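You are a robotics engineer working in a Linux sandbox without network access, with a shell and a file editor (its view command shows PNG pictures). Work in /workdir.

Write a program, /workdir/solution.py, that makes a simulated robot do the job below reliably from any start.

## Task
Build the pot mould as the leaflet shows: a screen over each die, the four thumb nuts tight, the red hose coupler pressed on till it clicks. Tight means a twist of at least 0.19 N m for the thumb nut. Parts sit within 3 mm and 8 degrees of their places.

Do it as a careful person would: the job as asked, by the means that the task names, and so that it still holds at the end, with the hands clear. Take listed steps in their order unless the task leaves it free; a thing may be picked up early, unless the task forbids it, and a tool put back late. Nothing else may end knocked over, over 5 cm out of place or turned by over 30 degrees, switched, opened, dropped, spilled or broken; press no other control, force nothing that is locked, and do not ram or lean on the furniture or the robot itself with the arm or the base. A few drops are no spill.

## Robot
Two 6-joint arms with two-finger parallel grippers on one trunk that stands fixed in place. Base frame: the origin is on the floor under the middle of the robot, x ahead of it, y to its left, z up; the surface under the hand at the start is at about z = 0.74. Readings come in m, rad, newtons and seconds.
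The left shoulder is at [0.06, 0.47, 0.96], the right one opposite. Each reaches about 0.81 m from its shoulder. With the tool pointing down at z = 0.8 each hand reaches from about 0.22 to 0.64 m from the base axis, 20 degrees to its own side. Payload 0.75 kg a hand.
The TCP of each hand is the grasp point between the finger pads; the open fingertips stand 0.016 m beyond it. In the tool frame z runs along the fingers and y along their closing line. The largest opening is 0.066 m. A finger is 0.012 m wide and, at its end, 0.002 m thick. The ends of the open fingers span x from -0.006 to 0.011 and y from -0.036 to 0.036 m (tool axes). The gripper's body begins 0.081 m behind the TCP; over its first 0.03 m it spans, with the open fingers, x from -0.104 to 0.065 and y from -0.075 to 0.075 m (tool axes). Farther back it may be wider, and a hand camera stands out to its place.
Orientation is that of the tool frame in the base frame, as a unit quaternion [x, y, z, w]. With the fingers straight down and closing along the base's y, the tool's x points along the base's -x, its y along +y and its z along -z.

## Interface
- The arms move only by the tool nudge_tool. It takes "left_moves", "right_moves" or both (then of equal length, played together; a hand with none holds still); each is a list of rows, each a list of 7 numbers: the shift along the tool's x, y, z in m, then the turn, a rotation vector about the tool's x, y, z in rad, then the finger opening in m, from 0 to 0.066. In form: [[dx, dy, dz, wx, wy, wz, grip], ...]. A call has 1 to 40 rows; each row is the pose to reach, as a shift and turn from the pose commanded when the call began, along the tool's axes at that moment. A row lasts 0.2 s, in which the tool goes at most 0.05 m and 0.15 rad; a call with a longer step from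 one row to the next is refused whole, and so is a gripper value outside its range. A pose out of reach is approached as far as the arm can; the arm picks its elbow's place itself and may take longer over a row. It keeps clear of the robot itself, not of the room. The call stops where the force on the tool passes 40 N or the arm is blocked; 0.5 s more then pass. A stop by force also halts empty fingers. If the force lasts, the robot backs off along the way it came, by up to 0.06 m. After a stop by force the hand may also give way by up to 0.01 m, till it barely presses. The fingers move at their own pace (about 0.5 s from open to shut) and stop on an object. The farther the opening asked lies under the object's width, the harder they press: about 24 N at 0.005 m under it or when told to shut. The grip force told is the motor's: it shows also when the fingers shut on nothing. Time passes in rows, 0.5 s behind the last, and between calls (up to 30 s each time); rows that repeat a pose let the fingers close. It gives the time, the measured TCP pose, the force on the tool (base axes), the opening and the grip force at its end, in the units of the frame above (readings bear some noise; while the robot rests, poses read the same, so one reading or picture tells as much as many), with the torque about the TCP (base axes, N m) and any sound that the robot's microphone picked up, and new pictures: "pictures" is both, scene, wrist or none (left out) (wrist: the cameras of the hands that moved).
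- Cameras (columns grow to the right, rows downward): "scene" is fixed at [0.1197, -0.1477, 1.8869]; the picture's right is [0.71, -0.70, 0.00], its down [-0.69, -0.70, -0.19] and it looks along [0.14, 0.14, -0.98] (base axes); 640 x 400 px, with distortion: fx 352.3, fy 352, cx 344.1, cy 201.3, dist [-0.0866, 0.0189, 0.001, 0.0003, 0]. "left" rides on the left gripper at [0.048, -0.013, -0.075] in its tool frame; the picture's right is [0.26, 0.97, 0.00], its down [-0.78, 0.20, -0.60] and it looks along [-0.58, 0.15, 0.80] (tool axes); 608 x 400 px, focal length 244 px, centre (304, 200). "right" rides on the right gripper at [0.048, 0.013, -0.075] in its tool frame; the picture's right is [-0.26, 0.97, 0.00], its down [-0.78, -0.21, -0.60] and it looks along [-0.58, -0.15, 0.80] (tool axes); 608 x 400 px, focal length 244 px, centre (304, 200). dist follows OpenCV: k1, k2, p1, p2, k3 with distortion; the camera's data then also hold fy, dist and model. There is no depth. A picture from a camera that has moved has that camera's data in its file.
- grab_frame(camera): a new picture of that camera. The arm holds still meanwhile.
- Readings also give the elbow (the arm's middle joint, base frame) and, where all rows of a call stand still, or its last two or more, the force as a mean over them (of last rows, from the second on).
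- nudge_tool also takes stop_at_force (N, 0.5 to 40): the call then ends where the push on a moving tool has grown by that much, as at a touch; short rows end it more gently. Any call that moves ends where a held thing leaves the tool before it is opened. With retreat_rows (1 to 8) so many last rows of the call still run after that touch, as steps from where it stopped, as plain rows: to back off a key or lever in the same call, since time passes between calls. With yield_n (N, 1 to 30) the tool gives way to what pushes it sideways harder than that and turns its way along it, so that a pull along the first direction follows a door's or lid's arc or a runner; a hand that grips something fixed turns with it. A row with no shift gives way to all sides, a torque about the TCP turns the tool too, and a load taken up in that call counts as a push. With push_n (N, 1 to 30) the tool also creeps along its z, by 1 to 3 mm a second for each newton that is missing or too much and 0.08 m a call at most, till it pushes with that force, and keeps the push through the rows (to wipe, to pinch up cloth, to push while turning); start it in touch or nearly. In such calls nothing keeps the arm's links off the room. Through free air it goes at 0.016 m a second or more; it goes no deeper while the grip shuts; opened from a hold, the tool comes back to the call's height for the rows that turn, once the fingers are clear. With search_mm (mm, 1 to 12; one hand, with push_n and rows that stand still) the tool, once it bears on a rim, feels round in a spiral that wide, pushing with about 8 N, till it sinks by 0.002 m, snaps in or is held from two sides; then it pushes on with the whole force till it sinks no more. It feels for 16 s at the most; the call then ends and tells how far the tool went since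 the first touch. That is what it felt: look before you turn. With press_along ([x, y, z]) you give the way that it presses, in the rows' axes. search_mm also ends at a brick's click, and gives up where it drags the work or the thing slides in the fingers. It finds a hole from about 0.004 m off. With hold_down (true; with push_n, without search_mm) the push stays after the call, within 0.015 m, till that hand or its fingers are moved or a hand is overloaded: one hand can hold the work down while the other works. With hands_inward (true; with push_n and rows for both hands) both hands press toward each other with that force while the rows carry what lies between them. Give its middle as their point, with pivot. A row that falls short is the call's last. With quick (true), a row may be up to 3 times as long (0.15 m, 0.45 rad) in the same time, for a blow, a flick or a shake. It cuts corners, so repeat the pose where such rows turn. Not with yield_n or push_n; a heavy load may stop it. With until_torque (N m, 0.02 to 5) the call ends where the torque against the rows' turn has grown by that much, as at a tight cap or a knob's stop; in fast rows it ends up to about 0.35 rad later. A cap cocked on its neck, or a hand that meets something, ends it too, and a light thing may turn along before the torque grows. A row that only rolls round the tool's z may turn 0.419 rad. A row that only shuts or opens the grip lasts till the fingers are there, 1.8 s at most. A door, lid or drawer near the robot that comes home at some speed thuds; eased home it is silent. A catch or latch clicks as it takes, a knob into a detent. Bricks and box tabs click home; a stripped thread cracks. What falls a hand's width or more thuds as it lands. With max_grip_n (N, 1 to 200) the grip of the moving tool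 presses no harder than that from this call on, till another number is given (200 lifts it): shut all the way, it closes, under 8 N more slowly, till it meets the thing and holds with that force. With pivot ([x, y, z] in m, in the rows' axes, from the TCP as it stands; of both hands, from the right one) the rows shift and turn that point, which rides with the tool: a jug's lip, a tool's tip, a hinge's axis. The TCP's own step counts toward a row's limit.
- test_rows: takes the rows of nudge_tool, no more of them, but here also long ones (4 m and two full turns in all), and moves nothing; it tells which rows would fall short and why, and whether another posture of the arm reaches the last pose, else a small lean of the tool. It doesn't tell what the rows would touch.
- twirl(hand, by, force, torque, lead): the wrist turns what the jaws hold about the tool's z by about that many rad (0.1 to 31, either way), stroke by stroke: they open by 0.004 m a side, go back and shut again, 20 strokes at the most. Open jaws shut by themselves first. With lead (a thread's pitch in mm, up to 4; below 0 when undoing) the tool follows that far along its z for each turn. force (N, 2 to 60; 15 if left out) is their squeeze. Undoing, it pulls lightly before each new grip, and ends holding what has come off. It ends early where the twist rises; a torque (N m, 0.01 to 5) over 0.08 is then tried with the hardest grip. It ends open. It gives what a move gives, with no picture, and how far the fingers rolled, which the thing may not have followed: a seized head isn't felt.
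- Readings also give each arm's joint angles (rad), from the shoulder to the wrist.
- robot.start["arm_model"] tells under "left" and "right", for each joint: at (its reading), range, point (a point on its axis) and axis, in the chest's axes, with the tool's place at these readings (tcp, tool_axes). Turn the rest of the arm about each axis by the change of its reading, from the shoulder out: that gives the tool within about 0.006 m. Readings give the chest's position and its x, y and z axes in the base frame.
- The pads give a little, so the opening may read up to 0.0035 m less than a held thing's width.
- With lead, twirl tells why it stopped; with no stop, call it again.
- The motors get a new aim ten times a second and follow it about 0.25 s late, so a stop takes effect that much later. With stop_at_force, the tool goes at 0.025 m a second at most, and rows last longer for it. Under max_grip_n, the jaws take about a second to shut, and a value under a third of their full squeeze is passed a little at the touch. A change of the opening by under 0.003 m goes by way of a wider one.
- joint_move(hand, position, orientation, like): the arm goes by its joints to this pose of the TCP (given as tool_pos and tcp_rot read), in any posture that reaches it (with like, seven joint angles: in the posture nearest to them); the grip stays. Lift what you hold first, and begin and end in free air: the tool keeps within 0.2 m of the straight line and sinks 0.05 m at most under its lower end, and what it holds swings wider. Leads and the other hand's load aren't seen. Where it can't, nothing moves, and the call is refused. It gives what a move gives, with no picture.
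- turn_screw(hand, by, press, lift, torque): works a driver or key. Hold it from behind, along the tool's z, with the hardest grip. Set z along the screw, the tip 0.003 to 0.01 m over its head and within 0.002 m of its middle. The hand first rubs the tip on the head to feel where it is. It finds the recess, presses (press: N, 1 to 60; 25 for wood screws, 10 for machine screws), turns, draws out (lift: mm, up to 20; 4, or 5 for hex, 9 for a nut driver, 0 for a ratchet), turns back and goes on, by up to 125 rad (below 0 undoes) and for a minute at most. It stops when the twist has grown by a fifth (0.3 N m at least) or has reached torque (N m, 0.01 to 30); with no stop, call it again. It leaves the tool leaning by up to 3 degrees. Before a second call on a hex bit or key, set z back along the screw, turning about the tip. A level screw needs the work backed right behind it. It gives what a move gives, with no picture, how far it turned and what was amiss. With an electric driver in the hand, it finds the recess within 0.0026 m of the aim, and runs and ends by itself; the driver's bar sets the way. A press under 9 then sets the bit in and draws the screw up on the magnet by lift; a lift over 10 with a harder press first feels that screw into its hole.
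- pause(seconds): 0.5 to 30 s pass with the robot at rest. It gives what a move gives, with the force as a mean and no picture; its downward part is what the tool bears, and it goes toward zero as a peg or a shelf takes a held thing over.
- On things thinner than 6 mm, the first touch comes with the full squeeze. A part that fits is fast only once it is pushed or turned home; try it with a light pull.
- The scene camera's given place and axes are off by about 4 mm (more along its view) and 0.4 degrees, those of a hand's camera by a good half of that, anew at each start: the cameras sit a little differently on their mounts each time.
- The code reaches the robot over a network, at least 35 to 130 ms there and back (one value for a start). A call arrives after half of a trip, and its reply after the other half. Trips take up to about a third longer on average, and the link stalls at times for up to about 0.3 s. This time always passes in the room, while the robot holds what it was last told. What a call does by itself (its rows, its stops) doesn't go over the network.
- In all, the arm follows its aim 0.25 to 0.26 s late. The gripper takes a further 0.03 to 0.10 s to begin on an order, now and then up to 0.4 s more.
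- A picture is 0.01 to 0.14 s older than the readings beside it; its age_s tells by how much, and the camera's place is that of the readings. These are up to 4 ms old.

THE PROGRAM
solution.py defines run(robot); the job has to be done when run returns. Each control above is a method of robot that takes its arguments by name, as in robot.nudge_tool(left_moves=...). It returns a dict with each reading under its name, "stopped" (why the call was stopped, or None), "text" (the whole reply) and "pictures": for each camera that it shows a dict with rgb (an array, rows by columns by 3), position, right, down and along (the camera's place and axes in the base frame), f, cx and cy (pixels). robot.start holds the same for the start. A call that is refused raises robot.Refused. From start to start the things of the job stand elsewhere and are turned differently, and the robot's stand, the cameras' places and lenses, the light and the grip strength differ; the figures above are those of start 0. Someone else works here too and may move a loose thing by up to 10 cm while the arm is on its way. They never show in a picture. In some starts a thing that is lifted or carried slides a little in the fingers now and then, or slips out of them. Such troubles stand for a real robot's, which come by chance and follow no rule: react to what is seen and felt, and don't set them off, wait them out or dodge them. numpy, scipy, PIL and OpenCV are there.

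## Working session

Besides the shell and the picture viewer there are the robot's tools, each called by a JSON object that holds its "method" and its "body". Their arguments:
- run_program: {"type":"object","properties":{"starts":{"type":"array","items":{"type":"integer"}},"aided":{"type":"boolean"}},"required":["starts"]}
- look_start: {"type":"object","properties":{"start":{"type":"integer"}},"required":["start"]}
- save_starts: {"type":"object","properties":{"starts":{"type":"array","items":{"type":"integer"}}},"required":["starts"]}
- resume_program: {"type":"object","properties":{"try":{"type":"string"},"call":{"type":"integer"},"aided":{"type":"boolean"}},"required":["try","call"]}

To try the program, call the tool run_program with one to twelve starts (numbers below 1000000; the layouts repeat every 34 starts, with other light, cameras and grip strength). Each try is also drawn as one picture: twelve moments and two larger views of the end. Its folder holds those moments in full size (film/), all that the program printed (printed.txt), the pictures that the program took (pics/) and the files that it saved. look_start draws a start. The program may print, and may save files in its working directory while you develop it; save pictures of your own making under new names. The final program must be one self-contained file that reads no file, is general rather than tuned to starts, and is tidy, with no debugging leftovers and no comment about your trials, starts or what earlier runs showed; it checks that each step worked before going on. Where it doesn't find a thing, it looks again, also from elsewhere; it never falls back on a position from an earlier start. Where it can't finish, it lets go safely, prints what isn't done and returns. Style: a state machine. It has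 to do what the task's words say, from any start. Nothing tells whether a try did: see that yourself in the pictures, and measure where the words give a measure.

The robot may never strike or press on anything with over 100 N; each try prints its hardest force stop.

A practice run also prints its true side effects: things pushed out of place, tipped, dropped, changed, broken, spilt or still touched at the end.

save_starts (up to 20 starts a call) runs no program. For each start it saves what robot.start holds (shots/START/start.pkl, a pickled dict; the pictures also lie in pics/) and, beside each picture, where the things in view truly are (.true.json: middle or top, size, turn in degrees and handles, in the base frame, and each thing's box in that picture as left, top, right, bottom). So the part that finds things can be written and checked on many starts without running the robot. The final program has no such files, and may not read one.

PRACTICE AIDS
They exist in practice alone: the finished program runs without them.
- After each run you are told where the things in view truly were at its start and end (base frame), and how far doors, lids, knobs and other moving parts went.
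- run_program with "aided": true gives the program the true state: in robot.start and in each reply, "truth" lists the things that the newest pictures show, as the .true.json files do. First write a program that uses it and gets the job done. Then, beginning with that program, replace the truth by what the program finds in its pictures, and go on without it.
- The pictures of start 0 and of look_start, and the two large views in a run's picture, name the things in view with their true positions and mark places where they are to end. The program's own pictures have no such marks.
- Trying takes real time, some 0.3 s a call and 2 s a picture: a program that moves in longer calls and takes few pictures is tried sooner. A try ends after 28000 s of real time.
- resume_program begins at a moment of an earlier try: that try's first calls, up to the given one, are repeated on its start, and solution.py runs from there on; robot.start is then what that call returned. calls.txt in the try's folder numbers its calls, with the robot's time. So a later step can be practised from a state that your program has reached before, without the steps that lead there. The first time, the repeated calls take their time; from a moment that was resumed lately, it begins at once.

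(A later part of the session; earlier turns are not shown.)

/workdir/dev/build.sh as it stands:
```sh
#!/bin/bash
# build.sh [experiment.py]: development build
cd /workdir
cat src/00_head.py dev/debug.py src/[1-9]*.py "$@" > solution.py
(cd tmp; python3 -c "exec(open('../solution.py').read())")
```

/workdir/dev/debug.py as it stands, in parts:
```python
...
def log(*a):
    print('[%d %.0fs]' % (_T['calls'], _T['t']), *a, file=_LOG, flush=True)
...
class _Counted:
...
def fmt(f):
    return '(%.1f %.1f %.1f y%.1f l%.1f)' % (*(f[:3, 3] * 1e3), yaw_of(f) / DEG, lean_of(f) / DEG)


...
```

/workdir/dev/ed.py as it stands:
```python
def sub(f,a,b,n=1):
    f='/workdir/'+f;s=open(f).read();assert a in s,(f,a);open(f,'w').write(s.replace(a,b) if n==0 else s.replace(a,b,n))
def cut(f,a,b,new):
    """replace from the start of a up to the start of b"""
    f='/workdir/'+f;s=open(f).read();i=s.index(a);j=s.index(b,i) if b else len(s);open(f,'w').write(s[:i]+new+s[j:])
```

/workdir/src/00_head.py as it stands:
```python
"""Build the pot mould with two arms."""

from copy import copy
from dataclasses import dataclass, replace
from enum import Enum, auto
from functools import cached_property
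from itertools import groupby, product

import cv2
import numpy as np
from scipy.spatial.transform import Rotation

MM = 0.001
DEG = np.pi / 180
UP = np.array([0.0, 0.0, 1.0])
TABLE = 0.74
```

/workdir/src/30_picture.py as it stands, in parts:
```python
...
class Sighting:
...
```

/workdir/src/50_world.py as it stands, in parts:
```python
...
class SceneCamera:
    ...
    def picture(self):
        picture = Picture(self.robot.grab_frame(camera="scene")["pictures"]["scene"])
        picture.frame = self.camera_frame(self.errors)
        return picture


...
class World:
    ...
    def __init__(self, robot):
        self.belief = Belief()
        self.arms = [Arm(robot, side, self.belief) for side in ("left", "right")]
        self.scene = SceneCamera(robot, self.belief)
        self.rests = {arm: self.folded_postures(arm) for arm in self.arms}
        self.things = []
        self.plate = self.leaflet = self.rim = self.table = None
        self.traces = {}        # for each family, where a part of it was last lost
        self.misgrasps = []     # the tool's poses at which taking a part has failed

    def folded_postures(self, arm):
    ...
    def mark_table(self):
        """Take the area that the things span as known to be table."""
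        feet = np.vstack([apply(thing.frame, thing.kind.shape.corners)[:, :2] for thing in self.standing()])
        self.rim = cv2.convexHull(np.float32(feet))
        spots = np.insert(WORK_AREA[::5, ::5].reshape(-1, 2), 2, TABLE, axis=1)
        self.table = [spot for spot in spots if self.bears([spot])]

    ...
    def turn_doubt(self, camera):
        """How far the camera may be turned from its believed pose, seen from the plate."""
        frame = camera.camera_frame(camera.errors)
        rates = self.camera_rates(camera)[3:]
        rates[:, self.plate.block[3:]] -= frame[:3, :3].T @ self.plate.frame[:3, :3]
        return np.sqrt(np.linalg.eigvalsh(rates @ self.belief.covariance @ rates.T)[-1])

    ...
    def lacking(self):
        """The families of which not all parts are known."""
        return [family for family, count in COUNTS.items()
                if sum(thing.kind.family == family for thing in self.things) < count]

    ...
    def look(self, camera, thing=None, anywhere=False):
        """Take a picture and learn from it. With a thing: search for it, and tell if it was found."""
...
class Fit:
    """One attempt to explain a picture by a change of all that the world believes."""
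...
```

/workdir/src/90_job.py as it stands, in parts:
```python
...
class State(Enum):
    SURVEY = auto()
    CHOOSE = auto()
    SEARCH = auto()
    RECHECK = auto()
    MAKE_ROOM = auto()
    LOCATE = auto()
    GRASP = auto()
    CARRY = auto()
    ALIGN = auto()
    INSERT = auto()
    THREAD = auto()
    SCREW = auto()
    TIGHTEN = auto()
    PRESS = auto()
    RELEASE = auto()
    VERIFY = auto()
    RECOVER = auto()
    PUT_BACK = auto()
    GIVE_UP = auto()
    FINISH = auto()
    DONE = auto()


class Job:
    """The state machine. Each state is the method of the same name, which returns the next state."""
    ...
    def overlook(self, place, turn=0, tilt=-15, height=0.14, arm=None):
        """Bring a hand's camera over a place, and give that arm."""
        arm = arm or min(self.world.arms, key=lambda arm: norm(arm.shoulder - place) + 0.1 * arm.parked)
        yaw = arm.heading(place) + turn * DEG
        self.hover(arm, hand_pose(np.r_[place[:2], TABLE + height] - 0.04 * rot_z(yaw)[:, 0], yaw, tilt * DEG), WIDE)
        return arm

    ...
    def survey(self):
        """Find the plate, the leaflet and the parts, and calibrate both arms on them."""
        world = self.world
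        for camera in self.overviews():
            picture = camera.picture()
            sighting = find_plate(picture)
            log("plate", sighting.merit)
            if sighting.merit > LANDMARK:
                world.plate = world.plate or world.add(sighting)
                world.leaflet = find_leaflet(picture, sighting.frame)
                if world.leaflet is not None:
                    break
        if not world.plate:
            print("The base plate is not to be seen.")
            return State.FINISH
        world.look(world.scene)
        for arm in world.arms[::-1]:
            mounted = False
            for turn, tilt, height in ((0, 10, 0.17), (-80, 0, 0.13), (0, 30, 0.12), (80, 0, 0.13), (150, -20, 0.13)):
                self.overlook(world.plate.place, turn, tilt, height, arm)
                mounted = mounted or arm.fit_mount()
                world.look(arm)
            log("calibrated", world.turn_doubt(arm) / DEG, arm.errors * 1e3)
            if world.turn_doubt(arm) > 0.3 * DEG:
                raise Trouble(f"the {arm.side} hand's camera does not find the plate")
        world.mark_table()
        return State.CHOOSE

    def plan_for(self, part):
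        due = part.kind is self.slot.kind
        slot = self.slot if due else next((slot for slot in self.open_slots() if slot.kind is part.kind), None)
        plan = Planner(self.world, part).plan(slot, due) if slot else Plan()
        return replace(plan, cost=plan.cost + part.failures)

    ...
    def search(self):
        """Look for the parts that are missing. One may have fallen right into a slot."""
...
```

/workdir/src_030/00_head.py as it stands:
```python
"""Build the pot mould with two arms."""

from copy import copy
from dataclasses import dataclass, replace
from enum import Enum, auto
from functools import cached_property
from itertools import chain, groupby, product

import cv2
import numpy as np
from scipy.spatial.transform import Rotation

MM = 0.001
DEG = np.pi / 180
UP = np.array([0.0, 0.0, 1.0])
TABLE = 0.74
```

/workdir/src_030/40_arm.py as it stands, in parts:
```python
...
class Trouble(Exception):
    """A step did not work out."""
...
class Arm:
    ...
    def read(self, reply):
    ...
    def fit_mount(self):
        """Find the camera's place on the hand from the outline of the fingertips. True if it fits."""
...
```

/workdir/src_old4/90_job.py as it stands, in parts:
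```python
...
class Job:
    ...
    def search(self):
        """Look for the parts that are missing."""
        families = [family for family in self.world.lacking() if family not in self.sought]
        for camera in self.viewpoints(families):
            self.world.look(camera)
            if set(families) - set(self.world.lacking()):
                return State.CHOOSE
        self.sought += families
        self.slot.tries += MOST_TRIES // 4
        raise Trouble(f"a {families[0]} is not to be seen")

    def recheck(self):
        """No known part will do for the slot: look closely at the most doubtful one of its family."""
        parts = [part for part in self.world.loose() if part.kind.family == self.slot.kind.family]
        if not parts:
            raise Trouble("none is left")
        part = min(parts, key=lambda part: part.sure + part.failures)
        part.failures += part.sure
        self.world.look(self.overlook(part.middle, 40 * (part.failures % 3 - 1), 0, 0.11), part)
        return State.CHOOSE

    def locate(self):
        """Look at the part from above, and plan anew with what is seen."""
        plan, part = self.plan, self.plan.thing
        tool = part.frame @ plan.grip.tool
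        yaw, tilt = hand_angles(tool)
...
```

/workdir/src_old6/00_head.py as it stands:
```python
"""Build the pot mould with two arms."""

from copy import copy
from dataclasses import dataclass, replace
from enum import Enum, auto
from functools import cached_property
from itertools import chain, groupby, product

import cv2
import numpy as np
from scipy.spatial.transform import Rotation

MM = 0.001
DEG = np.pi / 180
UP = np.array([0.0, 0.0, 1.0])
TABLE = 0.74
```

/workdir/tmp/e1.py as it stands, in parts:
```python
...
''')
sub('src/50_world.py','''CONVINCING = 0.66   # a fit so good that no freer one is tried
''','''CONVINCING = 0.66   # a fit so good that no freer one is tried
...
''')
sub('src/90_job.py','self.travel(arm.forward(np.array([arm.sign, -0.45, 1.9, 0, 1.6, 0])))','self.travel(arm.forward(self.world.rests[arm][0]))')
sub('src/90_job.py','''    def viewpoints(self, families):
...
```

{"method": "run_program", "body": {"starts": [1080,1058,1059,1098,1000,1002,1003,1005,1040]}}

```text
start 1080: the program ran to its end; ended at 92 s after 43 calls; force stops 0; side effects: none; picture: runs/037_start1080/film.png
truly, at the start (base frame, m): round die middle [0.626, 0.191, 0.757], turned 12.0 degrees; round screen middle [0.569, -0.482, 0.758], turned -177.0 degrees; round die middle [0.453, 0.071, 0.757], turned 155.0 degrees; round screen middle [0.329, -0.452, 0.758], turned -52.0 degrees; round die middle [0.366, 0.352, 0.757], turned -102.0 degrees; round screen middle [0.462, -0.514, 0.758], turned -156.0 degrees; round-hole clamp bar middle [0.549, 0.153, 0.745], turned 87.0 degrees; square die middle [0.334, 0.207, 0.757], turned -40.0 degrees; square screen middle [0.322, -0.578, 0.758], turned 169.0 degrees; square die middle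 [0.429, 0.297, 0.757], turned -5.0 degrees; square screen middle [0.351, -0.287, 0.758], turned -68.0 degrees; square die middle [0.421, 0.238, 0.757], turned 67.0 degrees; square screen middle [0.456, -0.648, 0.758], turned -87.0 degrees; square-hole clamp bar middle [0.67, -0.484, 0.745], turned 103.0 degrees; thumb nut middle [0.293, 0.049, 0.754], turned -111.0 degrees; thumb nut middle [0.355, -0.063, 0.754], turned 169.0 degrees
truly, at the end (base frame, m): round die middle [0.626, 0.191, 0.757], turned 12.0 degrees; round screen middle [0.569, -0.482, 0.758], turned -177.0 degrees; round die middle [0.453, 0.071, 0.757], turned 155.0 degrees; round screen middle [0.329, -0.452, 0.758], turned -52.0 degrees; round die middle [0.366, 0.352, 0.757], turned -102.0 degrees; round screen middle [0.462, -0.514, 0.758], turned -156.0 degrees; round-hole clamp bar middle [0.549, 0.153, 0.745], turned 87.0 degrees; square die middle [0.334, 0.207, 0.757], turned -40.0 degrees; square screen middle [0.322, -0.578, 0.758], turned 169.0 degrees; square die middle [0.429, 0.297, 0.757], turned -5.0 degrees; square screen middle [0.351, -0.287, 0.758], turned -68.0 degrees; square die middle [0.421, 0.238, 0.757], turned 67.0 degrees; square screen middle [0.456, -0.648, 0.758], turned -87.0 degrees; square-hole clamp bar middle [0.67, -0.484, 0.745], turned 103.0 degrees; thumb nut middle [0.293, 0.049, 0.754], turned -111.0 degrees; thumb nut middle [0.355, -0.063, 0.754], turned 169.0 degrees
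State.CHOOSE plate (498.4 -120.9 740.0 y-0.2 l0.0) 0.6854216028739049 leaflet (173.6 0.8 -0.0 y3.4 l0.0) lacking [] 20

start 1058: the program ran to its end; ended at 105 s after 43 calls; force stops 0; side effects: none; picture: runs/037_start1058/film.png
truly, at the start (base frame, m): round die middle [0.345, 0.45, 0.757], turned -120.0 degrees; round screen middle [0.644, -0.455, 0.758], turned 52.0 degrees; round die middle [0.464, 0.236, 0.757], turned 81.0 degrees; round screen middle [0.443, -0.439, 0.758], turned -84.0 degrees; round die middle [0.368, 0.305, 0.757], turned 53.0 degrees; round screen middle [0.55, -0.52, 0.758], turned -34.0 degrees; round-hole clamp bar middle [0.614, 0.325, 0.745], turned -126.0 degrees; square die middle [0.332, 0.167, 0.757], turned -143.0 degrees; square screen middle [0.511, -0.337, 0.758], turned 141.0 degrees; square die middle [0.38, -0.066, 0.757], turned 26.0 degrees; square screen middle [0.328, -0.343, 0.758], turned -16.0 degrees; square die middle [0.311, -0.181, 0.757], turned 81.0 degrees; square screen middle [0.399, -0.558, 0.758], turned 147.0 degrees; square-hole clamp bar middle [0.621, -0.25, 0.745], turned 104.0 degrees; thumb nut middle [0.38, 0.064, 0.754], turned -154.0 degrees; thumb nut middle [0.582, 0.098, 0.754], turned 119.0 degrees
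truly, at the end (base frame, m): round die middle [0.345, 0.45, 0.757], turned -120.0 degrees; round screen middle [0.644, -0.455, 0.758], turned 52.0 degrees; round die middle [0.464, 0.236, 0.757], turned 81.0 degrees; round screen middle [0.443, -0.439, 0.758], turned -84.0 degrees; round die middle [0.368, 0.305, 0.757], turned 53.0 degrees; round screen middle [0.55, -0.52, 0.758], turned -34.0 degrees; round-hole clamp bar middle [0.614, 0.325, 0.745], turned -126.0 degrees; square die middle [0.332, 0.167, 0.757], turned -143.0 degrees; square screen middle [0.511, -0.337, 0.758], turned 141.0 degrees; square die middle [0.38, -0.066, 0.757], turned 26.0 degrees; square screen middle [0.328, -0.343, 0.758], turned -16.0 degrees; square die middle [0.311, -0.181, 0.757], turned 81.0 degrees; square screen middle [0.399, -0.558, 0.758], turned 147.0 degrees; square-hole clamp bar middle [0.621, -0.25, 0.745], turned 104.0 degrees; thumb nut middle [0.38, 0.064, 0.754], turned -154.0 degrees; thumb nut middle [0.582, 0.098, 0.754], turned 119.0 degrees
State.CHOOSE plate (491.5 -72.3 740.0 y0.1 l0.0) 0.7401526324240217 leaflet (199.4 -5.5 -0.0 y-1.3 l0.0) lacking ['screen'] 19

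start 1059: the program ran to its end; ended at 98 s after 43 calls; force stops 0; side effects: none; picture: runs/037_start1059/film.png
truly, at the start (base frame, m): round die middle [0.615, 0.232, 0.757], turned 129.0 degrees; round screen middle [0.418, -0.174, 0.758], turned -19.0 degrees; round die middle [0.367, 0.408, 0.757], turned -71.0 degrees; round screen middle [0.331, -0.157, 0.758], turned -85.0 degrees; round die middle [0.363, 0.505, 0.757], turned -159.0 degrees; round screen middle [0.472, -0.438, 0.758], turned 104.0 degrees; round-hole clamp bar middle [0.522, 0.345, 0.745], turned -89.0 degrees; square die middle [0.475, 0.524, 0.757], turned 115.0 degrees; square screen middle [0.353, -0.493, 0.758], turned 180.0 degrees; square die middle [0.393, 0.238, 0.757], turned -147.0 degrees; square screen middle [0.334, -0.262, 0.758], turned -156.0 degrees; square die middle [0.313, 0.26, 0.757], turned 76.0 degrees; square screen middle [0.388, -0.354, 0.758], turned 7.0 degrees; square-hole clamp bar middle [0.6, -0.389, 0.745], turned 115.0 degrees; thumb nut middle [0.305, 0.352, 0.754], turned -148.0 degrees; thumb nut middle [0.412, -0.095, 0.754], turned -167.0 degrees
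truly, at the end (base frame, m): round die middle [0.615, 0.232, 0.757], turned 129.0 degrees; round screen middle [0.418, -0.174, 0.758], turned -19.0 degrees; round die middle [0.367, 0.408, 0.757], turned -71.0 degrees; round screen middle [0.331, -0.157, 0.758], turned -85.0 degrees; round die middle [0.363, 0.505, 0.757], turned -159.0 degrees; round screen middle [0.472, -0.438, 0.758], turned 104.0 degrees; round-hole clamp bar middle [0.522, 0.345, 0.745], turned -89.0 degrees; square die middle [0.475, 0.524, 0.757], turned 115.0 degrees; square screen middle [0.353, -0.493, 0.758], turned 180.0 degrees; square die middle [0.393, 0.238, 0.757], turned -147.0 degrees; square screen middle [0.334, -0.262, 0.758], turned -156.0 degrees; square die middle [0.313, 0.26, 0.757], turned 76.0 degrees; square screen middle [0.388, -0.354, 0.758], turned 7.0 degrees; square-hole clamp bar middle [0.6, -0.389, 0.745], turned 115.0 degrees; thumb nut middle [0.305, 0.352, 0.754], turned -148.0 degrees; thumb nut middle [0.412, -0.095, 0.754], turned -167.0 degrees
State.CHOOSE plate (496.4 30.7 740.0 y0.1 l0.0) 0.7023220142740729 leaflet (174.3 96.1 -0.0 y-2.1 l0.0) lacking [] 20

start 1098: the program ran to its end; ended at 105 s after 43 calls; force stops 0; side effects: none; picture: runs/037_start1098/film.png
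truly, at the start (base frame, m): round die middle [0.434, 0.286, 0.757], turned 72.0 degrees; round screen middle [0.496, -0.136, 0.758], turned 24.0 degrees; round die middle [0.36, 0.276, 0.757], turned 55.0 degrees; round screen middle [0.629, -0.133, 0.758], turned 97.0 degrees; round die middle [0.577, 0.293, 0.757], turned 40.0 degrees; round screen middle [0.48, -0.443, 0.758], turned 115.0 degrees; round-hole clamp bar middle [0.672, 0.262, 0.745], turned 92.0 degrees; square die middle [0.6, 0.207, 0.757], turned -133.0 degrees; square screen middle [0.423, -0.058, 0.758], turned -2.0 degrees; square die middle [0.493, 0.378, 0.757], turned -145.0 degrees; square screen middle [0.388, -0.155, 0.758], turned -94.0 degrees; square die middle [0.506, 0.454, 0.757], turned 115.0 degrees; square screen middle [0.573, -0.258, 0.758], turned -51.0 degrees; square-hole clamp bar middle [0.752, -0.305, 0.745], turned 136.0 degrees; thumb nut middle [0.431, 0.103, 0.754], turned -89.0 degrees; thumb nut middle [0.516, 0.252, 0.754], turned -108.0 degrees
truly, at the end (base frame, m): round die middle [0.434, 0.286, 0.757], turned 72.0 degrees; round screen middle [0.496, -0.136, 0.758], turned 24.0 degrees; round die middle [0.36, 0.276, 0.757], turned 55.0 degrees; round screen middle [0.629, -0.133, 0.758], turned 97.0 degrees; round die middle [0.577, 0.293, 0.757], turned 40.0 degrees; round screen middle [0.48, -0.443, 0.758], turned 115.0 degrees; round-hole clamp bar middle [0.672, 0.262, 0.745], turned 92.0 degrees; square die middle [0.6, 0.207, 0.757], turned -133.0 degrees; square screen middle [0.423, -0.058, 0.758], turned -2.0 degrees; square die middle [0.493, 0.378, 0.757], turned -145.0 degrees; square screen middle [0.388, -0.155, 0.758], turned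 -94.0 degrees; square die middle [0.506, 0.454, 0.757], turned 115.0 degrees; square screen middle [0.573, -0.258, 0.758], turned -51.0 degrees; square-hole clamp bar middle [0.752, -0.305, 0.745], turned 136.0 degrees; thumb nut middle [0.431, 0.103, 0.754], turned -89.0 degrees; thumb nut middle [0.516, 0.252, 0.754], turned -108.0 degrees
State.CHOOSE plate (538.9 32.0 740.0 y-0.4 l0.0) 0.7132284227022302 leaflet (176.4 69.4 -0.0 y-4.3 l0.0) lacking [] 20

start 1000: the program ran to its end; ended at 128 s after 57 calls; force stops 0; side effects: none; picture: runs/037_start1000/film.png
truly, at the start (base frame, m): round die middle [0.346, -0.054, 0.757], turned 178.0 degrees; round screen middle [0.324, -0.352, 0.758], turned -127.0 degrees; round die middle [0.303, 0.102, 0.757], turned 111.0 degrees; round screen middle [0.662, -0.282, 0.758], turned 144.0 degrees; round die middle [0.358, 0.311, 0.757], turned -115.0 degrees; round screen middle [0.634, -0.369, 0.758], turned -132.0 degrees; round-hole clamp bar middle [0.611, 0.345, 0.745], turned -83.0 degrees; square die middle [0.42, 0.52, 0.757], turned 159.0 degrees; square screen middle [0.378, 0.059, 0.758], turned -173.0 degrees; square die middle [0.618, 0.155, 0.757], turned 159.0 degrees; square screen middle [0.626, -0.098, 0.758], turned -64.0 degrees; square die middle [0.395, 0.177, 0.757], turned 155.0 degrees; square screen middle [0.32, -0.216, 0.758], turned 17.0 degrees; square-hole clamp bar middle [0.535, -0.345, 0.745], turned -90.0 degrees; thumb nut middle [0.388, -0.005, 0.754], turned 92.0 degrees; thumb nut middle [0.317, 0.229, 0.754], turned -99.0 degrees
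truly, at the end (base frame, m): round die middle [0.346, -0.054, 0.757], turned 178.0 degrees; round screen middle [0.324, -0.352, 0.758], turned -127.0 degrees; round die middle [0.303, 0.102, 0.757], turned 111.0 degrees; round screen middle [0.662, -0.282, 0.758], turned 144.0 degrees; round die middle [0.358, 0.311, 0.757], turned -115.0 degrees; round screen middle [0.634, -0.369, 0.758], turned -132.0 degrees; round-hole clamp bar middle [0.611, 0.345, 0.745], turned -83.0 degrees; square die middle [0.42, 0.52, 0.757], turned 159.0 degrees; square screen middle [0.378, 0.059, 0.758], turned -173.0 degrees; square die middle [0.618, 0.155, 0.757], turned 159.0 degrees; square screen middle [0.626, -0.098, 0.758], turned -64.0 degrees; square die middle [0.395, 0.177, 0.757], turned 155.0 degrees; square screen middle [0.32, -0.216, 0.758], turned 17.0 degrees; square-hole clamp bar middle [0.535, -0.345, 0.745], turned -90.0 degrees; thumb nut middle [0.388, -0.005, 0.754], turned 92.0 degrees; thumb nut middle [0.317, 0.229, 0.754], turned -99.0 degrees
State.CHOOSE plate (499.9 -8.0 740.0 y-0.0 l0.0) 0.2743164751733067 leaflet (226.7 164.2 0.0 y-1.9 l0.0) lacking [] 20

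start 1002: the program ran to its end; ended at 128 s after 54 calls; force stops 0; side effects: none; picture: runs/037_start1002/film.png
truly, at the start (base frame, m): round die middle [0.453, 0.081, 0.757], turned -172.0 degrees; round screen middle [0.52, -0.171, 0.758], turned -38.0 degrees; round die middle [0.4, 0.345, 0.757], turned 64.0 degrees; round screen middle [0.492, -0.475, 0.758], turned -95.0 degrees; round die middle [0.587, 0.263, 0.757], turned -51.0 degrees; round screen middle [0.37, -0.092, 0.758], turned -139.0 degrees; round-hole clamp bar middle [0.589, 0.444, 0.745], turned -90.0 degrees; square die middle [0.366, 0.505, 0.757], turned 63.0 degrees; square screen middle [0.629, -0.16, 0.758], turned 155.0 degrees; square die middle [0.369, 0.426, 0.757], turned 121.0 degrees; square screen middle [0.401, -0.234, 0.758], turned 44.0 degrees; square die middle [0.504, 0.371, 0.757], turned -32.0 degrees; square screen middle [0.553, -0.298, 0.758], turned -109.0 degrees; square-hole clamp bar middle [0.736, -0.331, 0.745], turned 141.0 degrees; thumb nut middle [0.673, 0.256, 0.754], turned -164.0 degrees; thumb nut middle [0.665, 0.189, 0.754], turned -179.0 degrees
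truly, at the end (base frame, m): round die middle [0.453, 0.081, 0.757], turned -172.0 degrees; round screen middle [0.52, -0.171, 0.758], turned -38.0 degrees; round die middle [0.4, 0.345, 0.757], turned 64.0 degrees; round screen middle [0.492, -0.475, 0.758], turned -95.0 degrees; round die middle [0.587, 0.263, 0.757], turned -51.0 degrees; round screen middle [0.37, -0.092, 0.758], turned -139.0 degrees; round-hole clamp bar middle [0.589, 0.444, 0.745], turned -90.0 degrees; square die middle [0.366, 0.505, 0.757], turned 63.0 degrees; square screen middle [0.629, -0.16, 0.758], turned 155.0 degrees; square die middle [0.369, 0.426, 0.757], turned 121.0 degrees; square screen middle [0.401, -0.234, 0.758], turned 44.0 degrees; square die middle [0.504, 0.371, 0.757], turned -32.0 degrees; square screen middle [0.553, -0.298, 0.758], turned -109.0 degrees; square-hole clamp bar middle [0.736, -0.331, 0.745], turned 141.0 degrees; thumb nut middle [0.673, 0.256, 0.754], turned -164.0 degrees; thumb nut middle [0.665, 0.189, 0.754], turned -179.0 degrees
State.CHOOSE plate (550.7 28.0 740.0 y0.2 l0.0) 0.6517226598049672 leaflet (230.2 33.6 0.0 y14.5 l0.0) lacking ['die'] 19

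start 1003: the program ran to its end; ended at 122 s after 54 calls; force stops 0; side effects: none; picture: runs/037_start1003/film.png
truly, at the start (base frame, m): round die middle [0.671, 0.3, 0.757], turned -121.0 degrees; round screen middle [0.326, 0.035, 0.758], turned -3.0 degrees; round die middle [0.384, 0.505, 0.757], turned -148.0 degrees; round screen middle [0.442, -0.37, 0.758], turned -82.0 degrees; round die middle [0.443, 0.311, 0.757], turned -54.0 degrees; round screen middle [0.619, -0.208, 0.758], turned 171.0 degrees; round-hole clamp bar middle [0.525, 0.434, 0.745], turned -92.0 degrees; square die middle [0.364, 0.385, 0.757], turned -122.0 degrees; square screen middle [0.386, -0.086, 0.758], turned -122.0 degrees; square die middle [0.338, 0.259, 0.757], turned 9.0 degrees; square screen middle [0.322, -0.217, 0.758], turned 110.0 degrees; square die middle [0.626, 0.412, 0.757], turned -64.0 degrees; square screen middle [0.451, -0.198, 0.758], turned 98.0 degrees; square-hole clamp bar middle [0.536, -0.282, 0.745], turned -86.0 degrees; thumb nut middle [0.346, 0.127, 0.754], turned -178.0 degrees; thumb nut middle [0.395, 0.239, 0.754], turned -162.0 degrees
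truly, at the end (base frame, m): round die middle [0.671, 0.3, 0.757], turned -121.0 degrees; round screen middle [0.326, 0.035, 0.758], turned -3.0 degrees; round die middle [0.384, 0.505, 0.757], turned -148.0 degrees; round screen middle [0.442, -0.37, 0.758], turned -82.0 degrees; round die middle [0.443, 0.311, 0.757], turned -54.0 degrees; round screen middle [0.619, -0.208, 0.758], turned 171.0 degrees; round-hole clamp bar middle [0.525, 0.434, 0.745], turned -92.0 degrees; square die middle [0.364, 0.385, 0.757], turned -122.0 degrees; square screen middle [0.386, -0.086, 0.758], turned -122.0 degrees; square die middle [0.338, 0.259, 0.757], turned 9.0 degrees; square screen middle [0.322, -0.217, 0.758], turned 110.0 degrees; square die middle [0.626, 0.412, 0.757], turned -64.0 degrees; square screen middle [0.451, -0.198, 0.758], turned 98.0 degrees; square-hole clamp bar middle [0.536, -0.282, 0.745], turned -86.0 degrees; thumb nut middle [0.346, 0.127, 0.754], turned -178.0 degrees; thumb nut middle [0.395, 0.239, 0.754], turned -162.0 degrees
State.CHOOSE plate (495.8 81.0 740.0 y-0.4 l0.0) 0.7256281538807104 leaflet (150.0 -111.6 -0.0 y4.1 l0.0) lacking [] 20

start 1005: the program ran to its end; ended at 123 s after 54 calls; force stops 0; side effects: none; picture: runs/037_start1005/film.png
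truly, at the start (base frame, m): round die middle [0.664, 0.252, 0.757], turned -48.0 degrees; round screen middle [0.37, -0.033, 0.758], turned 75.0 degrees; round die middle [0.321, 0.265, 0.757], turned -165.0 degrees; round screen middle [0.415, -0.435, 0.758], turned 125.0 degrees; round die middle [0.406, 0.407, 0.757], turned -117.0 degrees; round screen middle [0.313, -0.453, 0.758], turned -92.0 degrees; round-hole clamp bar middle [0.6, 0.512, 0.745], turned -88.0 degrees; square die middle [0.319, 0.198, 0.757], turned -19.0 degrees; square screen middle [0.342, -0.118, 0.758], turned 11.0 degrees; square die middle [0.462, 0.304, 0.757], turned -140.0 degrees; square screen middle [0.322, -0.199, 0.758], turned 176.0 degrees; square die middle [0.4, 0.151, 0.757], turned 1.0 degrees; square screen middle [0.406, -0.357, 0.758], turned -4.0 degrees; square-hole clamp bar middle [0.577, -0.208, 0.745], turned -112.0 degrees; thumb nut middle [0.591, -0.036, 0.754], turned 117.0 degrees; thumb nut middle [0.306, 0.108, 0.754], turned -85.0 degrees
truly, at the end (base frame, m): round die middle [0.664, 0.252, 0.757], turned -48.0 degrees; round screen middle [0.37, -0.033, 0.758], turned 75.0 degrees; round die middle [0.321, 0.265, 0.757], turned -165.0 degrees; round screen middle [0.415, -0.435, 0.758], turned 125.0 degrees; round die middle [0.406, 0.407, 0.757], turned -117.0 degrees; round screen middle [0.313, -0.453, 0.758], turned -92.0 degrees; round-hole clamp bar middle [0.6, 0.512, 0.745], turned -88.0 degrees; square die middle [0.319, 0.198, 0.757], turned -19.0 degrees; square screen middle [0.342, -0.118, 0.758], turned 11.0 degrees; square die middle [0.462, 0.304, 0.757], turned -140.0 degrees; square screen middle [0.322, -0.199, 0.758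], turned 176.0 degrees; square die middle [0.4, 0.151, 0.757], turned 1.0 degrees; square screen middle [0.406, -0.357, 0.758], turned -4.0 degrees; square-hole clamp bar middle [0.577, -0.208, 0.745], turned -112.0 degrees; thumb nut middle [0.591, -0.036, 0.754], turned 117.0 degrees; thumb nut middle [0.306, 0.108, 0.754], turned -85.0 degrees
State.CHOOSE plate (493.9 72.4 740.0 y0.3 l0.0) 0.28163920165617806 leaflet (149.5 -133.0 -0.0 y3.9 l0.0) lacking [] 20

start 1040: the program ran to its end; ended at 122 s after 54 calls; force stops 0; side effects: none; picture: runs/037_start1040/film.png
truly, at the start (base frame, m): round die middle [0.365, 0.397, 0.757], turned 152.0 degrees; round screen middle [0.474, -0.346, 0.758], turned 38.0 degrees; round die middle [0.382, 0.305, 0.757], turned -19.0 degrees; round screen middle [0.412, -0.061, 0.758], turned 116.0 degrees; round die middle [0.496, 0.304, 0.757], turned -79.0 degrees; round screen middle [0.494, -0.166, 0.758], turned -6.0 degrees; round-hole clamp bar middle [0.568, 0.382, 0.745], turned -87.0 degrees; square die middle [0.701, 0.104, 0.757], turned 104.0 degrees; square screen middle [0.385, -0.29, 0.758], turned -140.0 degrees; square die middle [0.454, 0.505, 0.757], turned -55.0 degrees; square screen middle [0.481, -0.246, 0.758], turned 122.0 degrees; square die middle [0.398, 0.077, 0.757], turned -38.0 degrees; square screen middle [0.446, -0.429, 0.758], turned 23.0 degrees; square-hole clamp bar middle [0.652, -0.276, 0.745], turned 44.0 degrees; thumb nut middle [0.494, 0.366, 0.754], turned 28.0 degrees; thumb nut middle [0.644, 0.259, 0.754], turned -51.0 degrees
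truly, at the end (base frame, m): round die middle [0.365, 0.397, 0.757], turned 152.0 degrees; round screen middle [0.474, -0.346, 0.758], turned 38.0 degrees; round die middle [0.382, 0.305, 0.757], turned -19.0 degrees; round screen middle [0.412, -0.061, 0.758], turned 116.0 degrees; round die middle [0.496, 0.304, 0.757], turned -79.0 degrees; round screen middle [0.494, -0.166, 0.758], turned -6.0 degrees; round-hole clamp bar middle [0.568, 0.382, 0.745], turned -87.0 degrees; square die middle [0.701, 0.104, 0.757], turned 104.0 degrees; square screen middle [0.385, -0.29, 0.758], turned -140.0 degrees; square die middle [0.454, 0.505, 0.757], turned -55.0 degrees; square screen middle [0.481, -0.246, 0.758], turned 122.0 degrees; square die middle [0.398, 0.077, 0.757], turned -38.0 degrees; square screen middle [0.446, -0.429, 0.758], turned 23.0 degrees; square-hole clamp bar middle [0.652, -0.276, 0.745], turned 44.0 degrees; thumb nut middle [0.494, 0.366, 0.754], turned 28.0 degrees; thumb nut middle [0.644, 0.259, 0.754], turned -51.0 degrees
State.CHOOSE plate (548.6 30.3 740.0 y-0.2 l0.0) 0.7024774660558473 leaflet (212.0 145.6 -0.0 y-0.6 l0.0) lacking ['die'] 19
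```

```bash
cd /workdir && cat > tmp/e2.py <<'E'
from ed import *
cut('src/90_job.py','''        world.look(world.scene)
        for arm in world.arms[::-1]:''','''    def plan_for''','''        world.look(camera)
        return State.CALIBRATE

    def calibrate(self):
        """Look at the plate from several sides with each hand, to learn how the arms differ from their readings."""
        world = self.world
        for arm in sorted(world.arms, key=lambda arm: arm is not self.arm):
            mounted, qualities = False, []
            for turn, tilt, height in ((0, 10, 0.17), (-80, 0, 0.13), (0, 30, 0.12), (80, 0, 0.13), (150, -20, 0.13)):
                self.overlook(world.plate.place, turn, tilt, height, arm)
                mounted = mounted or arm.fit_mount()
                world.look(arm)
                qualities.append(world.plate.quality)
            log("calibrated", world.turn_doubt(arm) / DEG, np.array(qualities), arm.errors * 1e3)
            if world.turn_doubt(arm) > 0.3 * DEG or np.median(qualities) < Fit.GOOD:
                world.start_over()
                raise Trouble(f"the {arm.side} hand's camera does not find the plate")
        world.mark_table()
        return State.CHOOSE

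''')
sub('src/90_job.py','"""Find the plate, the leaflet and the parts, and calibrate both arms on them."""','"""Find the plate, the leaflet and the parts."""')
sub('src/90_job.py','''    SURVEY = auto()
''','''    SURVEY = auto()
    CALIBRATE = auto()
''')
sub('src/50_world.py','''        self.things = []
        self.plate = self.leaflet = self.rim = self.table = None
        self.traces = {}        # for each family, where a part of it was last lost
        self.misgrasps = []     # the tool's poses at which taking a part has failed
''','''        self.prior = self.belief.covariance.copy()
        self.start_over()

    def start_over(self):
        """Know nothing that pictures have shown."""
        self.belief.covariance = self.prior.copy()
        for camera in (*self.arms, self.scene):
            camera.errors[:] = 0
        self.things = []
        self.plate = self.leaflet = self.rim = self.table = None
        self.traces = {}        # for each family, where a part of it was last lost
        self.misgrasps = []     # the tool's poses at which taking a part has failed
''')
E
PYTHONPATH=dev python3 tmp/e2.py; cat > dev/exp14.py <<'E'


def run(robot):
    global find_plate
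    job = Job(_Counted(robot))
    if abs(job.world.scene.given[1, 3]) < 0.55:
        plain = find_plate
        find_plate = lambda picture: plain(picture) if picture.distortion is None else Sighting(None, None, 0.0)
    job.choose = lambda: State.FINISH
    global checkpoint
    checkpoint = lambda job: None
    job.open_slots = lambda: []
    job.run()
    w = job.world
    print('SURVEY ONLY: plate', w.plate and fmt(w.plate.frame), w.plate.quality, 'leaflet', None if w.leaflet is None else fmt(w.leaflet), 'lacking', w.lacking(), len(w.things))
E
dev/build.sh dev/exp14.py; python3 - <<'E'
# the plate's quality in the calibration views of earlier runs: any listed as poor?
import glob,re
n=0
for f in sorted(glob.glob('/workdir/runs/02[4-9]_start*/log.txt')+glob.glob('/workdir/runs/036_start*/log.txt')):
    L=open(f).read().split('\n');c=0;bad=[[],[]]
    if not any('calibrated' in l for l in L): continue
    for l in L:
        if 'calibrated' in l: c+=1
        if c==2: break
        if ' look ' in l and '_s ' not in l:
            m=re.search(r'(base|plate)0:(\S+)',l)
            if m: bad[c].append(m.group(2))
    n+=1
    if bad[0] or bad[1]: print(f[14:-8],bad)
print(n)
E
grep -n "^BASE" src/20_parts.py
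```

```text
58
93:BASE = Kind("base plate", "plate", "steel", 1, PLATE)
```

{"method": "run_program", "body": {"starts": [1000,1005,1008,1020,1037]}}

```text
start 1000: the program ran to its end; ended at 112 s after 56 calls; force stops 0; side effects: none; picture: runs/038_start1000/film.png
truly, at the start (base frame, m): round die middle [0.346, -0.054, 0.757], turned 178.0 degrees; round screen middle [0.324, -0.352, 0.758], turned -127.0 degrees; round die middle [0.303, 0.102, 0.757], turned 111.0 degrees; round screen middle [0.662, -0.282, 0.758], turned 144.0 degrees; round die middle [0.358, 0.311, 0.757], turned -115.0 degrees; round screen middle [0.634, -0.369, 0.758], turned -132.0 degrees; round-hole clamp bar middle [0.611, 0.345, 0.745], turned -83.0 degrees; square die middle [0.42, 0.52, 0.757], turned 159.0 degrees; square screen middle [0.378, 0.059, 0.758], turned -173.0 degrees; square die middle [0.618, 0.155, 0.757], turned 159.0 degrees; square screen middle [0.626, -0.098, 0.758], turned -64.0 degrees; square die middle [0.395, 0.177, 0.757], turned 155.0 degrees; square screen middle [0.32, -0.216, 0.758], turned 17.0 degrees; square-hole clamp bar middle [0.535, -0.345, 0.745], turned -90.0 degrees; thumb nut middle [0.388, -0.005, 0.754], turned 92.0 degrees; thumb nut middle [0.317, 0.229, 0.754], turned -99.0 degrees
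truly, at the end (base frame, m): round die middle [0.346, -0.054, 0.757], turned 178.0 degrees; round screen middle [0.324, -0.352, 0.758], turned -127.0 degrees; round die middle [0.303, 0.102, 0.757], turned 111.0 degrees; round screen middle [0.662, -0.282, 0.758], turned 144.0 degrees; round die middle [0.358, 0.311, 0.757], turned -115.0 degrees; round screen middle [0.634, -0.369, 0.758], turned -132.0 degrees; round-hole clamp bar middle [0.611, 0.345, 0.745], turned -83.0 degrees; square die middle [0.42, 0.52, 0.757], turned 159.0 degrees; square screen middle [0.378, 0.059, 0.758], turned -173.0 degrees; square die middle [0.618, 0.155, 0.757], turned 159.0 degrees; square screen middle [0.626, -0.098, 0.758], turned -64.0 degrees; square die middle [0.395, 0.177, 0.757], turned 155.0 degrees; square screen middle [0.32, -0.216, 0.758], turned 17.0 degrees; square-hole clamp bar middle [0.535, -0.345, 0.745], turned -90.0 degrees; thumb nut middle [0.388, -0.005, 0.754], turned 92.0 degrees; thumb nut middle [0.317, 0.229, 0.754], turned -99.0 degrees
The mould is built.
SURVEY ONLY: plate (497.2 -17.7 740.0 y0.2 l0.0) 0.738901226501295 leaflet (226.6 144.1 0.0 y-1.9 l0.0) lacking ['die', 'screen'] 18

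start 1005: the program ran to its end; ended at 115 s after 53 calls; force stops 0; side effects: none; picture: runs/038_start1005/film.png
truly, at the start (base frame, m): round die middle [0.664, 0.252, 0.757], turned -48.0 degrees; round screen middle [0.37, -0.033, 0.758], turned 75.0 degrees; round die middle [0.321, 0.265, 0.757], turned -165.0 degrees; round screen middle [0.415, -0.435, 0.758], turned 125.0 degrees; round die middle [0.406, 0.407, 0.757], turned -117.0 degrees; round screen middle [0.313, -0.453, 0.758], turned -92.0 degrees; round-hole clamp bar middle [0.6, 0.512, 0.745], turned -88.0 degrees; square die middle [0.319, 0.198, 0.757], turned -19.0 degrees; square screen middle [0.342, -0.118, 0.758], turned 11.0 degrees; square die middle [0.462, 0.304, 0.757], turned -140.0 degrees; square screen middle [0.322, -0.199, 0.758], turned 176.0 degrees; square die middle [0.4, 0.151, 0.757], turned 1.0 degrees; square screen middle [0.406, -0.357, 0.758], turned -4.0 degrees; square-hole clamp bar middle [0.577, -0.208, 0.745], turned -112.0 degrees; thumb nut middle [0.591, -0.036, 0.754], turned 117.0 degrees; thumb nut middle [0.306, 0.108, 0.754], turned -85.0 degrees
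truly, at the end (base frame, m): round die middle [0.664, 0.252, 0.757], turned -48.0 degrees; round screen middle [0.37, -0.033, 0.758], turned 75.0 degrees; round die middle [0.321, 0.265, 0.757], turned -165.0 degrees; round screen middle [0.415, -0.435, 0.758], turned 125.0 degrees; round die middle [0.406, 0.407, 0.757], turned -117.0 degrees; round screen middle [0.313, -0.453, 0.758], turned -92.0 degrees; round-hole clamp bar middle [0.6, 0.512, 0.745], turned -88.0 degrees; square die middle [0.319, 0.198, 0.757], turned -19.0 degrees; square screen middle [0.342, -0.118, 0.758], turned 11.0 degrees; square die middle [0.462, 0.304, 0.757], turned -140.0 degrees; square screen middle [0.322, -0.199, 0.758], turned 176.0 degrees; square die middle [0.4, 0.151, 0.757], turned 1.0 degrees; square screen middle [0.406, -0.357, 0.758], turned -4.0 degrees; square-hole clamp bar middle [0.577, -0.208, 0.745], turned -112.0 degrees; thumb nut middle [0.591, -0.036, 0.754], turned 117.0 degrees; thumb nut middle [0.306, 0.108, 0.754], turned -85.0 degrees
The mould is built.
SURVEY ONLY: plate (497.5 83.6 740.0 y0.5 l0.0) 0.6813729825886381 leaflet (148.1 -132.0 -0.0 y3.4 l0.0) lacking ['screen'] 18

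start 1008: the program ran to its end; ended at 108 s after 53 calls; force stops 0; side effects: none; picture: runs/038_start1008/film.png
truly, at the start (base frame, m): round die middle [0.387, 0.239, 0.757], turned -178.0 degrees; round screen middle [0.596, -0.086, 0.758], turned 172.0 degrees; round die middle [0.337, 0.415, 0.757], turned -65.0 degrees; round screen middle [0.371, -0.057, 0.758], turned 51.0 degrees; round die middle [0.377, 0.513, 0.757], turned 32.0 degrees; round screen middle [0.323, -0.232, 0.758], turned -85.0 degrees; round-hole clamp bar middle [0.535, 0.405, 0.745], turned -90.0 degrees; square die middle [0.481, 0.579, 0.757], turned 138.0 degrees; square screen middle [0.49, -0.421, 0.758], turned -107.0 degrees; square die middle [0.391, 0.348, 0.757], turned 143.0 degrees; square screen middle [0.377, -0.403, 0.758], turned 110.0 degrees; square die middle [0.667, 0.23, 0.757], turned -57.0 degrees; square screen middle [0.467, -0.181, 0.758], turned -4.0 degrees; square-hole clamp bar middle [0.629, -0.296, 0.745], turned -68.0 degrees; thumb nut middle [0.47, 0.243, 0.754], turned -61.0 degrees; thumb nut middle [0.434, 0.408, 0.754], turned -155.0 degrees
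truly, at the end (base frame, m): round die middle [0.387, 0.239, 0.757], turned -178.0 degrees; round screen middle [0.596, -0.086, 0.758], turned 172.0 degrees; round die middle [0.337, 0.415, 0.757], turned -65.0 degrees; round screen middle [0.371, -0.057, 0.758], turned 51.0 degrees; round die middle [0.377, 0.513, 0.757], turned 32.0 degrees; round screen middle [0.323, -0.232, 0.758], turned -85.0 degrees; round-hole clamp bar middle [0.535, 0.405, 0.745], turned -90.0 degrees; square die middle [0.481, 0.579, 0.757], turned 138.0 degrees; square screen middle [0.49, -0.421, 0.758], turned -107.0 degrees; square die middle [0.391, 0.348, 0.757], turned 143.0 degrees; square screen middle [0.377, -0.403, 0.758], turned 110.0 degrees; square die middle [0.667, 0.23, 0.757], turned -57.0 degrees; square screen middle [0.467, -0.181, 0.758], turned -4.0 degrees; square-hole clamp bar middle [0.629, -0.296, 0.745], turned -68.0 degrees; thumb nut middle [0.47, 0.243, 0.754], turned -61.0 degrees; thumb nut middle [0.434, 0.408, 0.754], turned -155.0 degrees
The mould is built.
SURVEY ONLY: plate (503.1 87.0 740.0 y0.6 l0.0) 0.7062774381313388 leaflet (221.8 108.8 -0.0 y-4.6 l0.0) lacking ['die', 'nut', 'screen'] 13

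start 1020: the program ran to its end; ended at 111 s after 53 calls; force stops 0; side effects: none; picture: runs/038_start1020/film.png
truly, at the start (base frame, m): round die middle [0.597, 0.214, 0.757], turned -51.0 degrees; round screen middle [0.287, -0.46, 0.758], turned -173.0 degrees; round die middle [0.383, 0.383, 0.757], turned 14.0 degrees; round screen middle [0.456, -0.393, 0.758], turned -97.0 degrees; round die middle [0.273, 0.328, 0.757], turned -56.0 degrees; round screen middle [0.369, -0.38, 0.758], turned 140.0 degrees; round-hole clamp bar middle [0.595, 0.442, 0.745], turned -138.0 degrees; square die middle [0.473, 0.249, 0.757], turned -3.0 degrees; square screen middle [0.356, -0.195, 0.758], turned 74.0 degrees; square die middle [0.348, 0.555, 0.757], turned -160.0 degrees; square screen middle [0.276, -0.222, 0.758], turned -72.0 degrees; square die middle [0.405, 0.266, 0.757], turned 105.0 degrees; square screen middle [0.276, -0.365, 0.758], turned -99.0 degrees; square-hole clamp bar middle [0.575, -0.225, 0.745], turned -69.0 degrees; thumb nut middle [0.33, 0.239, 0.754], turned -40.0 degrees; thumb nut middle [0.335, 0.06, 0.754], turned 40.0 degrees
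truly, at the end (base frame, m): round die middle [0.597, 0.214, 0.757], turned -51.0 degrees; round screen middle [0.287, -0.46, 0.758], turned -173.0 degrees; round die middle [0.383, 0.383, 0.757], turned 14.0 degrees; round screen middle [0.456, -0.393, 0.758], turned -97.0 degrees; round die middle [0.273, 0.328, 0.757], turned -56.0 degrees; round screen middle [0.369, -0.38, 0.758], turned 140.0 degrees; round-hole clamp bar middle [0.595, 0.442, 0.745], turned -138.0 degrees; square die middle [0.473, 0.249, 0.757], turned -3.0 degrees; square screen middle [0.356, -0.195, 0.758], turned 74.0 degrees; square die middle [0.348, 0.555, 0.757], turned -160.0 degrees; square screen middle [0.276, -0.222, 0.758], turned -72.0 degrees; square die middle [0.405, 0.266, 0.757], turned 105.0 degrees; square screen middle [0.276, -0.365, 0.758], turned -99.0 degrees; square-hole clamp bar middle [0.575, -0.225, 0.745], turned -69.0 degrees; thumb nut middle [0.33, 0.239, 0.754], turned -40.0 degrees; thumb nut middle [0.335, 0.06, 0.754], turned 40.0 degrees
The mould is built.
SURVEY ONLY: plate (450.1 29.7 740.0 y0.3 l0.0) 0.7378379040761447 leaflet (218.3 31.1 -0.0 y-19.1 l0.0) lacking ['die', 'screen'] 14

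start 1037: the program ran to its end; ended at 108 s after 53 calls; force stops 0; side effects: none; picture: runs/038_start1037/film.png
truly, at the start (base frame, m): round die middle [0.671, 0.3, 0.757], turned -121.0 degrees; round screen middle [0.326, 0.035, 0.758], turned -3.0 degrees; round die middle [0.384, 0.505, 0.757], turned -148.0 degrees; round screen middle [0.442, -0.37, 0.758], turned -82.0 degrees; round die middle [0.443, 0.311, 0.757], turned -54.0 degrees; round screen middle [0.619, -0.208, 0.758], turned 171.0 degrees; round-hole clamp bar middle [0.525, 0.433, 0.745], turned -92.0 degrees; square die middle [0.364, 0.385, 0.757], turned -122.0 degrees; square screen middle [0.386, -0.086, 0.758], turned -122.0 degrees; square die middle [0.338, 0.258, 0.757], turned 9.0 degrees; square screen middle [0.322, -0.217, 0.758], turned 110.0 degrees; square die middle [0.626, 0.412, 0.757], turned -64.0 degrees; square screen middle [0.451, -0.198, 0.758], turned 98.0 degrees; square-hole clamp bar middle [0.535, -0.282, 0.745], turned -86.0 degrees; thumb nut middle [0.346, 0.127, 0.754], turned -178.0 degrees; thumb nut middle [0.395, 0.239, 0.754], turned -162.0 degrees
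truly, at the end (base frame, m): round die middle [0.671, 0.3, 0.757], turned -121.0 degrees; round screen middle [0.326, 0.035, 0.758], turned -3.0 degrees; round die middle [0.384, 0.505, 0.757], turned -148.0 degrees; round screen middle [0.442, -0.37, 0.758], turned -82.0 degrees; round die middle [0.443, 0.311, 0.757], turned -54.0 degrees; round screen middle [0.619, -0.208, 0.758], turned 171.0 degrees; round-hole clamp bar middle [0.525, 0.433, 0.745], turned -92.0 degrees; square die middle [0.364, 0.385, 0.757], turned -122.0 degrees; square screen middle [0.386, -0.086, 0.758], turned -122.0 degrees; square die middle [0.338, 0.258, 0.757], turned 9.0 degrees; square screen middle [0.322, -0.217, 0.758], turned 110.0 degrees; square die middle [0.626, 0.412, 0.757], turned -64.0 degrees; square screen middle [0.451, -0.198, 0.758], turned 98.0 degrees; square-hole clamp bar middle [0.535, -0.282, 0.745], turned -86.0 degrees; thumb nut middle [0.346, 0.127, 0.754], turned -178.0 degrees; thumb nut middle [0.395, 0.239, 0.754], turned -162.0 degrees
The mould is built.
SURVEY ONLY: plate (498.3 85.7 740.0 y0.6 l0.0) 0.7270567863663056 leaflet (155.0 -60.4 -0.0 y3.7 l0.0) lacking ['die', 'nut', 'screen'] 17
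```

```bash
cd /workdir && for n in 1000 1005 1008 1020 1037; do grep -E "\] plate|calibrated|TROUBLE" runs/038_start$n/log.txt | cut -c1-90; grep "^$n " tmp/h.txt | cut -c1-100; done
```

```text
[5 12s] plate 0.0
[8 15s] plate 0.0
[11 18s] plate 0.0
[15 30s] plate 0.2770616007976553
[18 35s] plate 0.5619732514555567
[36 63s] calibrated 0.08374077813373038 [0.59 0.71 0.67 0.65 0.73] [ -2.36   3.21   2.5   
[54 102s] calibrated 0.097185948632065 [0.66 0.7  0.69 0.7  0.74] [ -4.51   2.14  -1.41  -
1000 14 plate 0.43 (497.4 -30.4 740.0 y0.2 l0.0) leaf 0.74 (214.0 129.1 -0.0 y-1.1 l0.0) hidden 0.24
[5 12s] plate 0.0
[8 15s] plate 0.0
[11 18s] plate 0.0
[15 29s] plate 0.6041057334259003
[33 62s] calibrated 0.10130862012231236 [0.64 0.71 0.66 0.72 0.68] [  2.82  -2.94  -4.31  
[51 105s] calibrated 0.10476981680012566 [0.63 0.68 0.64 0.64 0.68] [  2.27  -1.3    0.23 
1005 19 plate 0.39 (489.0 81.7 740.0 y0.2 l0.0) leaf 0.71 (165.3 -117.9 -0.0 y-0.9 l0.0) hidden 0.21
[5 11s] plate 0.0
[8 15s] plate 0.0
[11 18s] plate 0.0
[15 29s] plate 0.44303775447928834
[33 59s] calibrated 0.08288767993438292 [0.63 0.76 0.68 0.69 0.74] [ -0.48  -0.05  -1.37  
[51 98s] calibrated 0.10232684505904865 [0.39 0.64 0.55 0.58 0.71] [ 12.03   4.9   -0.62  
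1008 22 plate 0.47 (494.6 79.3 740.0 y-0.3 l0.0) leaf 0.57 (232.4 99.4 0.0 y-6.2 l0.0) hidden 0.15 0
[5 13s] plate 0.0
[8 16s] plate 0.0
[11 20s] plate 0.0
[15 32s] plate 0.4712614659969268
[33 63s] calibrated 0.10967636283137763 [0.75 0.73 0.67 0.68 0.72] [  0.95   1.34  -3.21  
[51 101s] calibrated 0.0804612855104558 [0.74 0.66 0.71 0.74 0.74] [  1.19  -3.14  -0.51  
1020 0 plate 0.47 (443.7 33.4 740.0 y0.3 l0.0) leaf 0.57 (224.8 -29.3 0.0 y-3.4 l0.0) hidden 0.17 0.
[5 10s] plate 0.0
[8 13s] plate 0.0
[11 16s] plate 0.0
[15 28s] plate 0.5660523879136892
[33 57s] calibrated 0.08313595564897687 [0.66 0.73 0.68 0.73 0.74] [ 1.53 -1.22 -1.78  1.7
[51 99s] calibrated 0.09888833792022116 [0.63 0.7  0.7  0.73 0.73] [ 12.02   0.81   1.66  
1037 17 plate 0.56 (499.2 87.3 740.0 y0.2 l0.0) leaf 0.50 (203.8 -62.2 0.0 y-4.5 l0.0) hidden 0.23 0
```

```bash
cd /workdir && dev/build.sh
```

```text
(no output)
```

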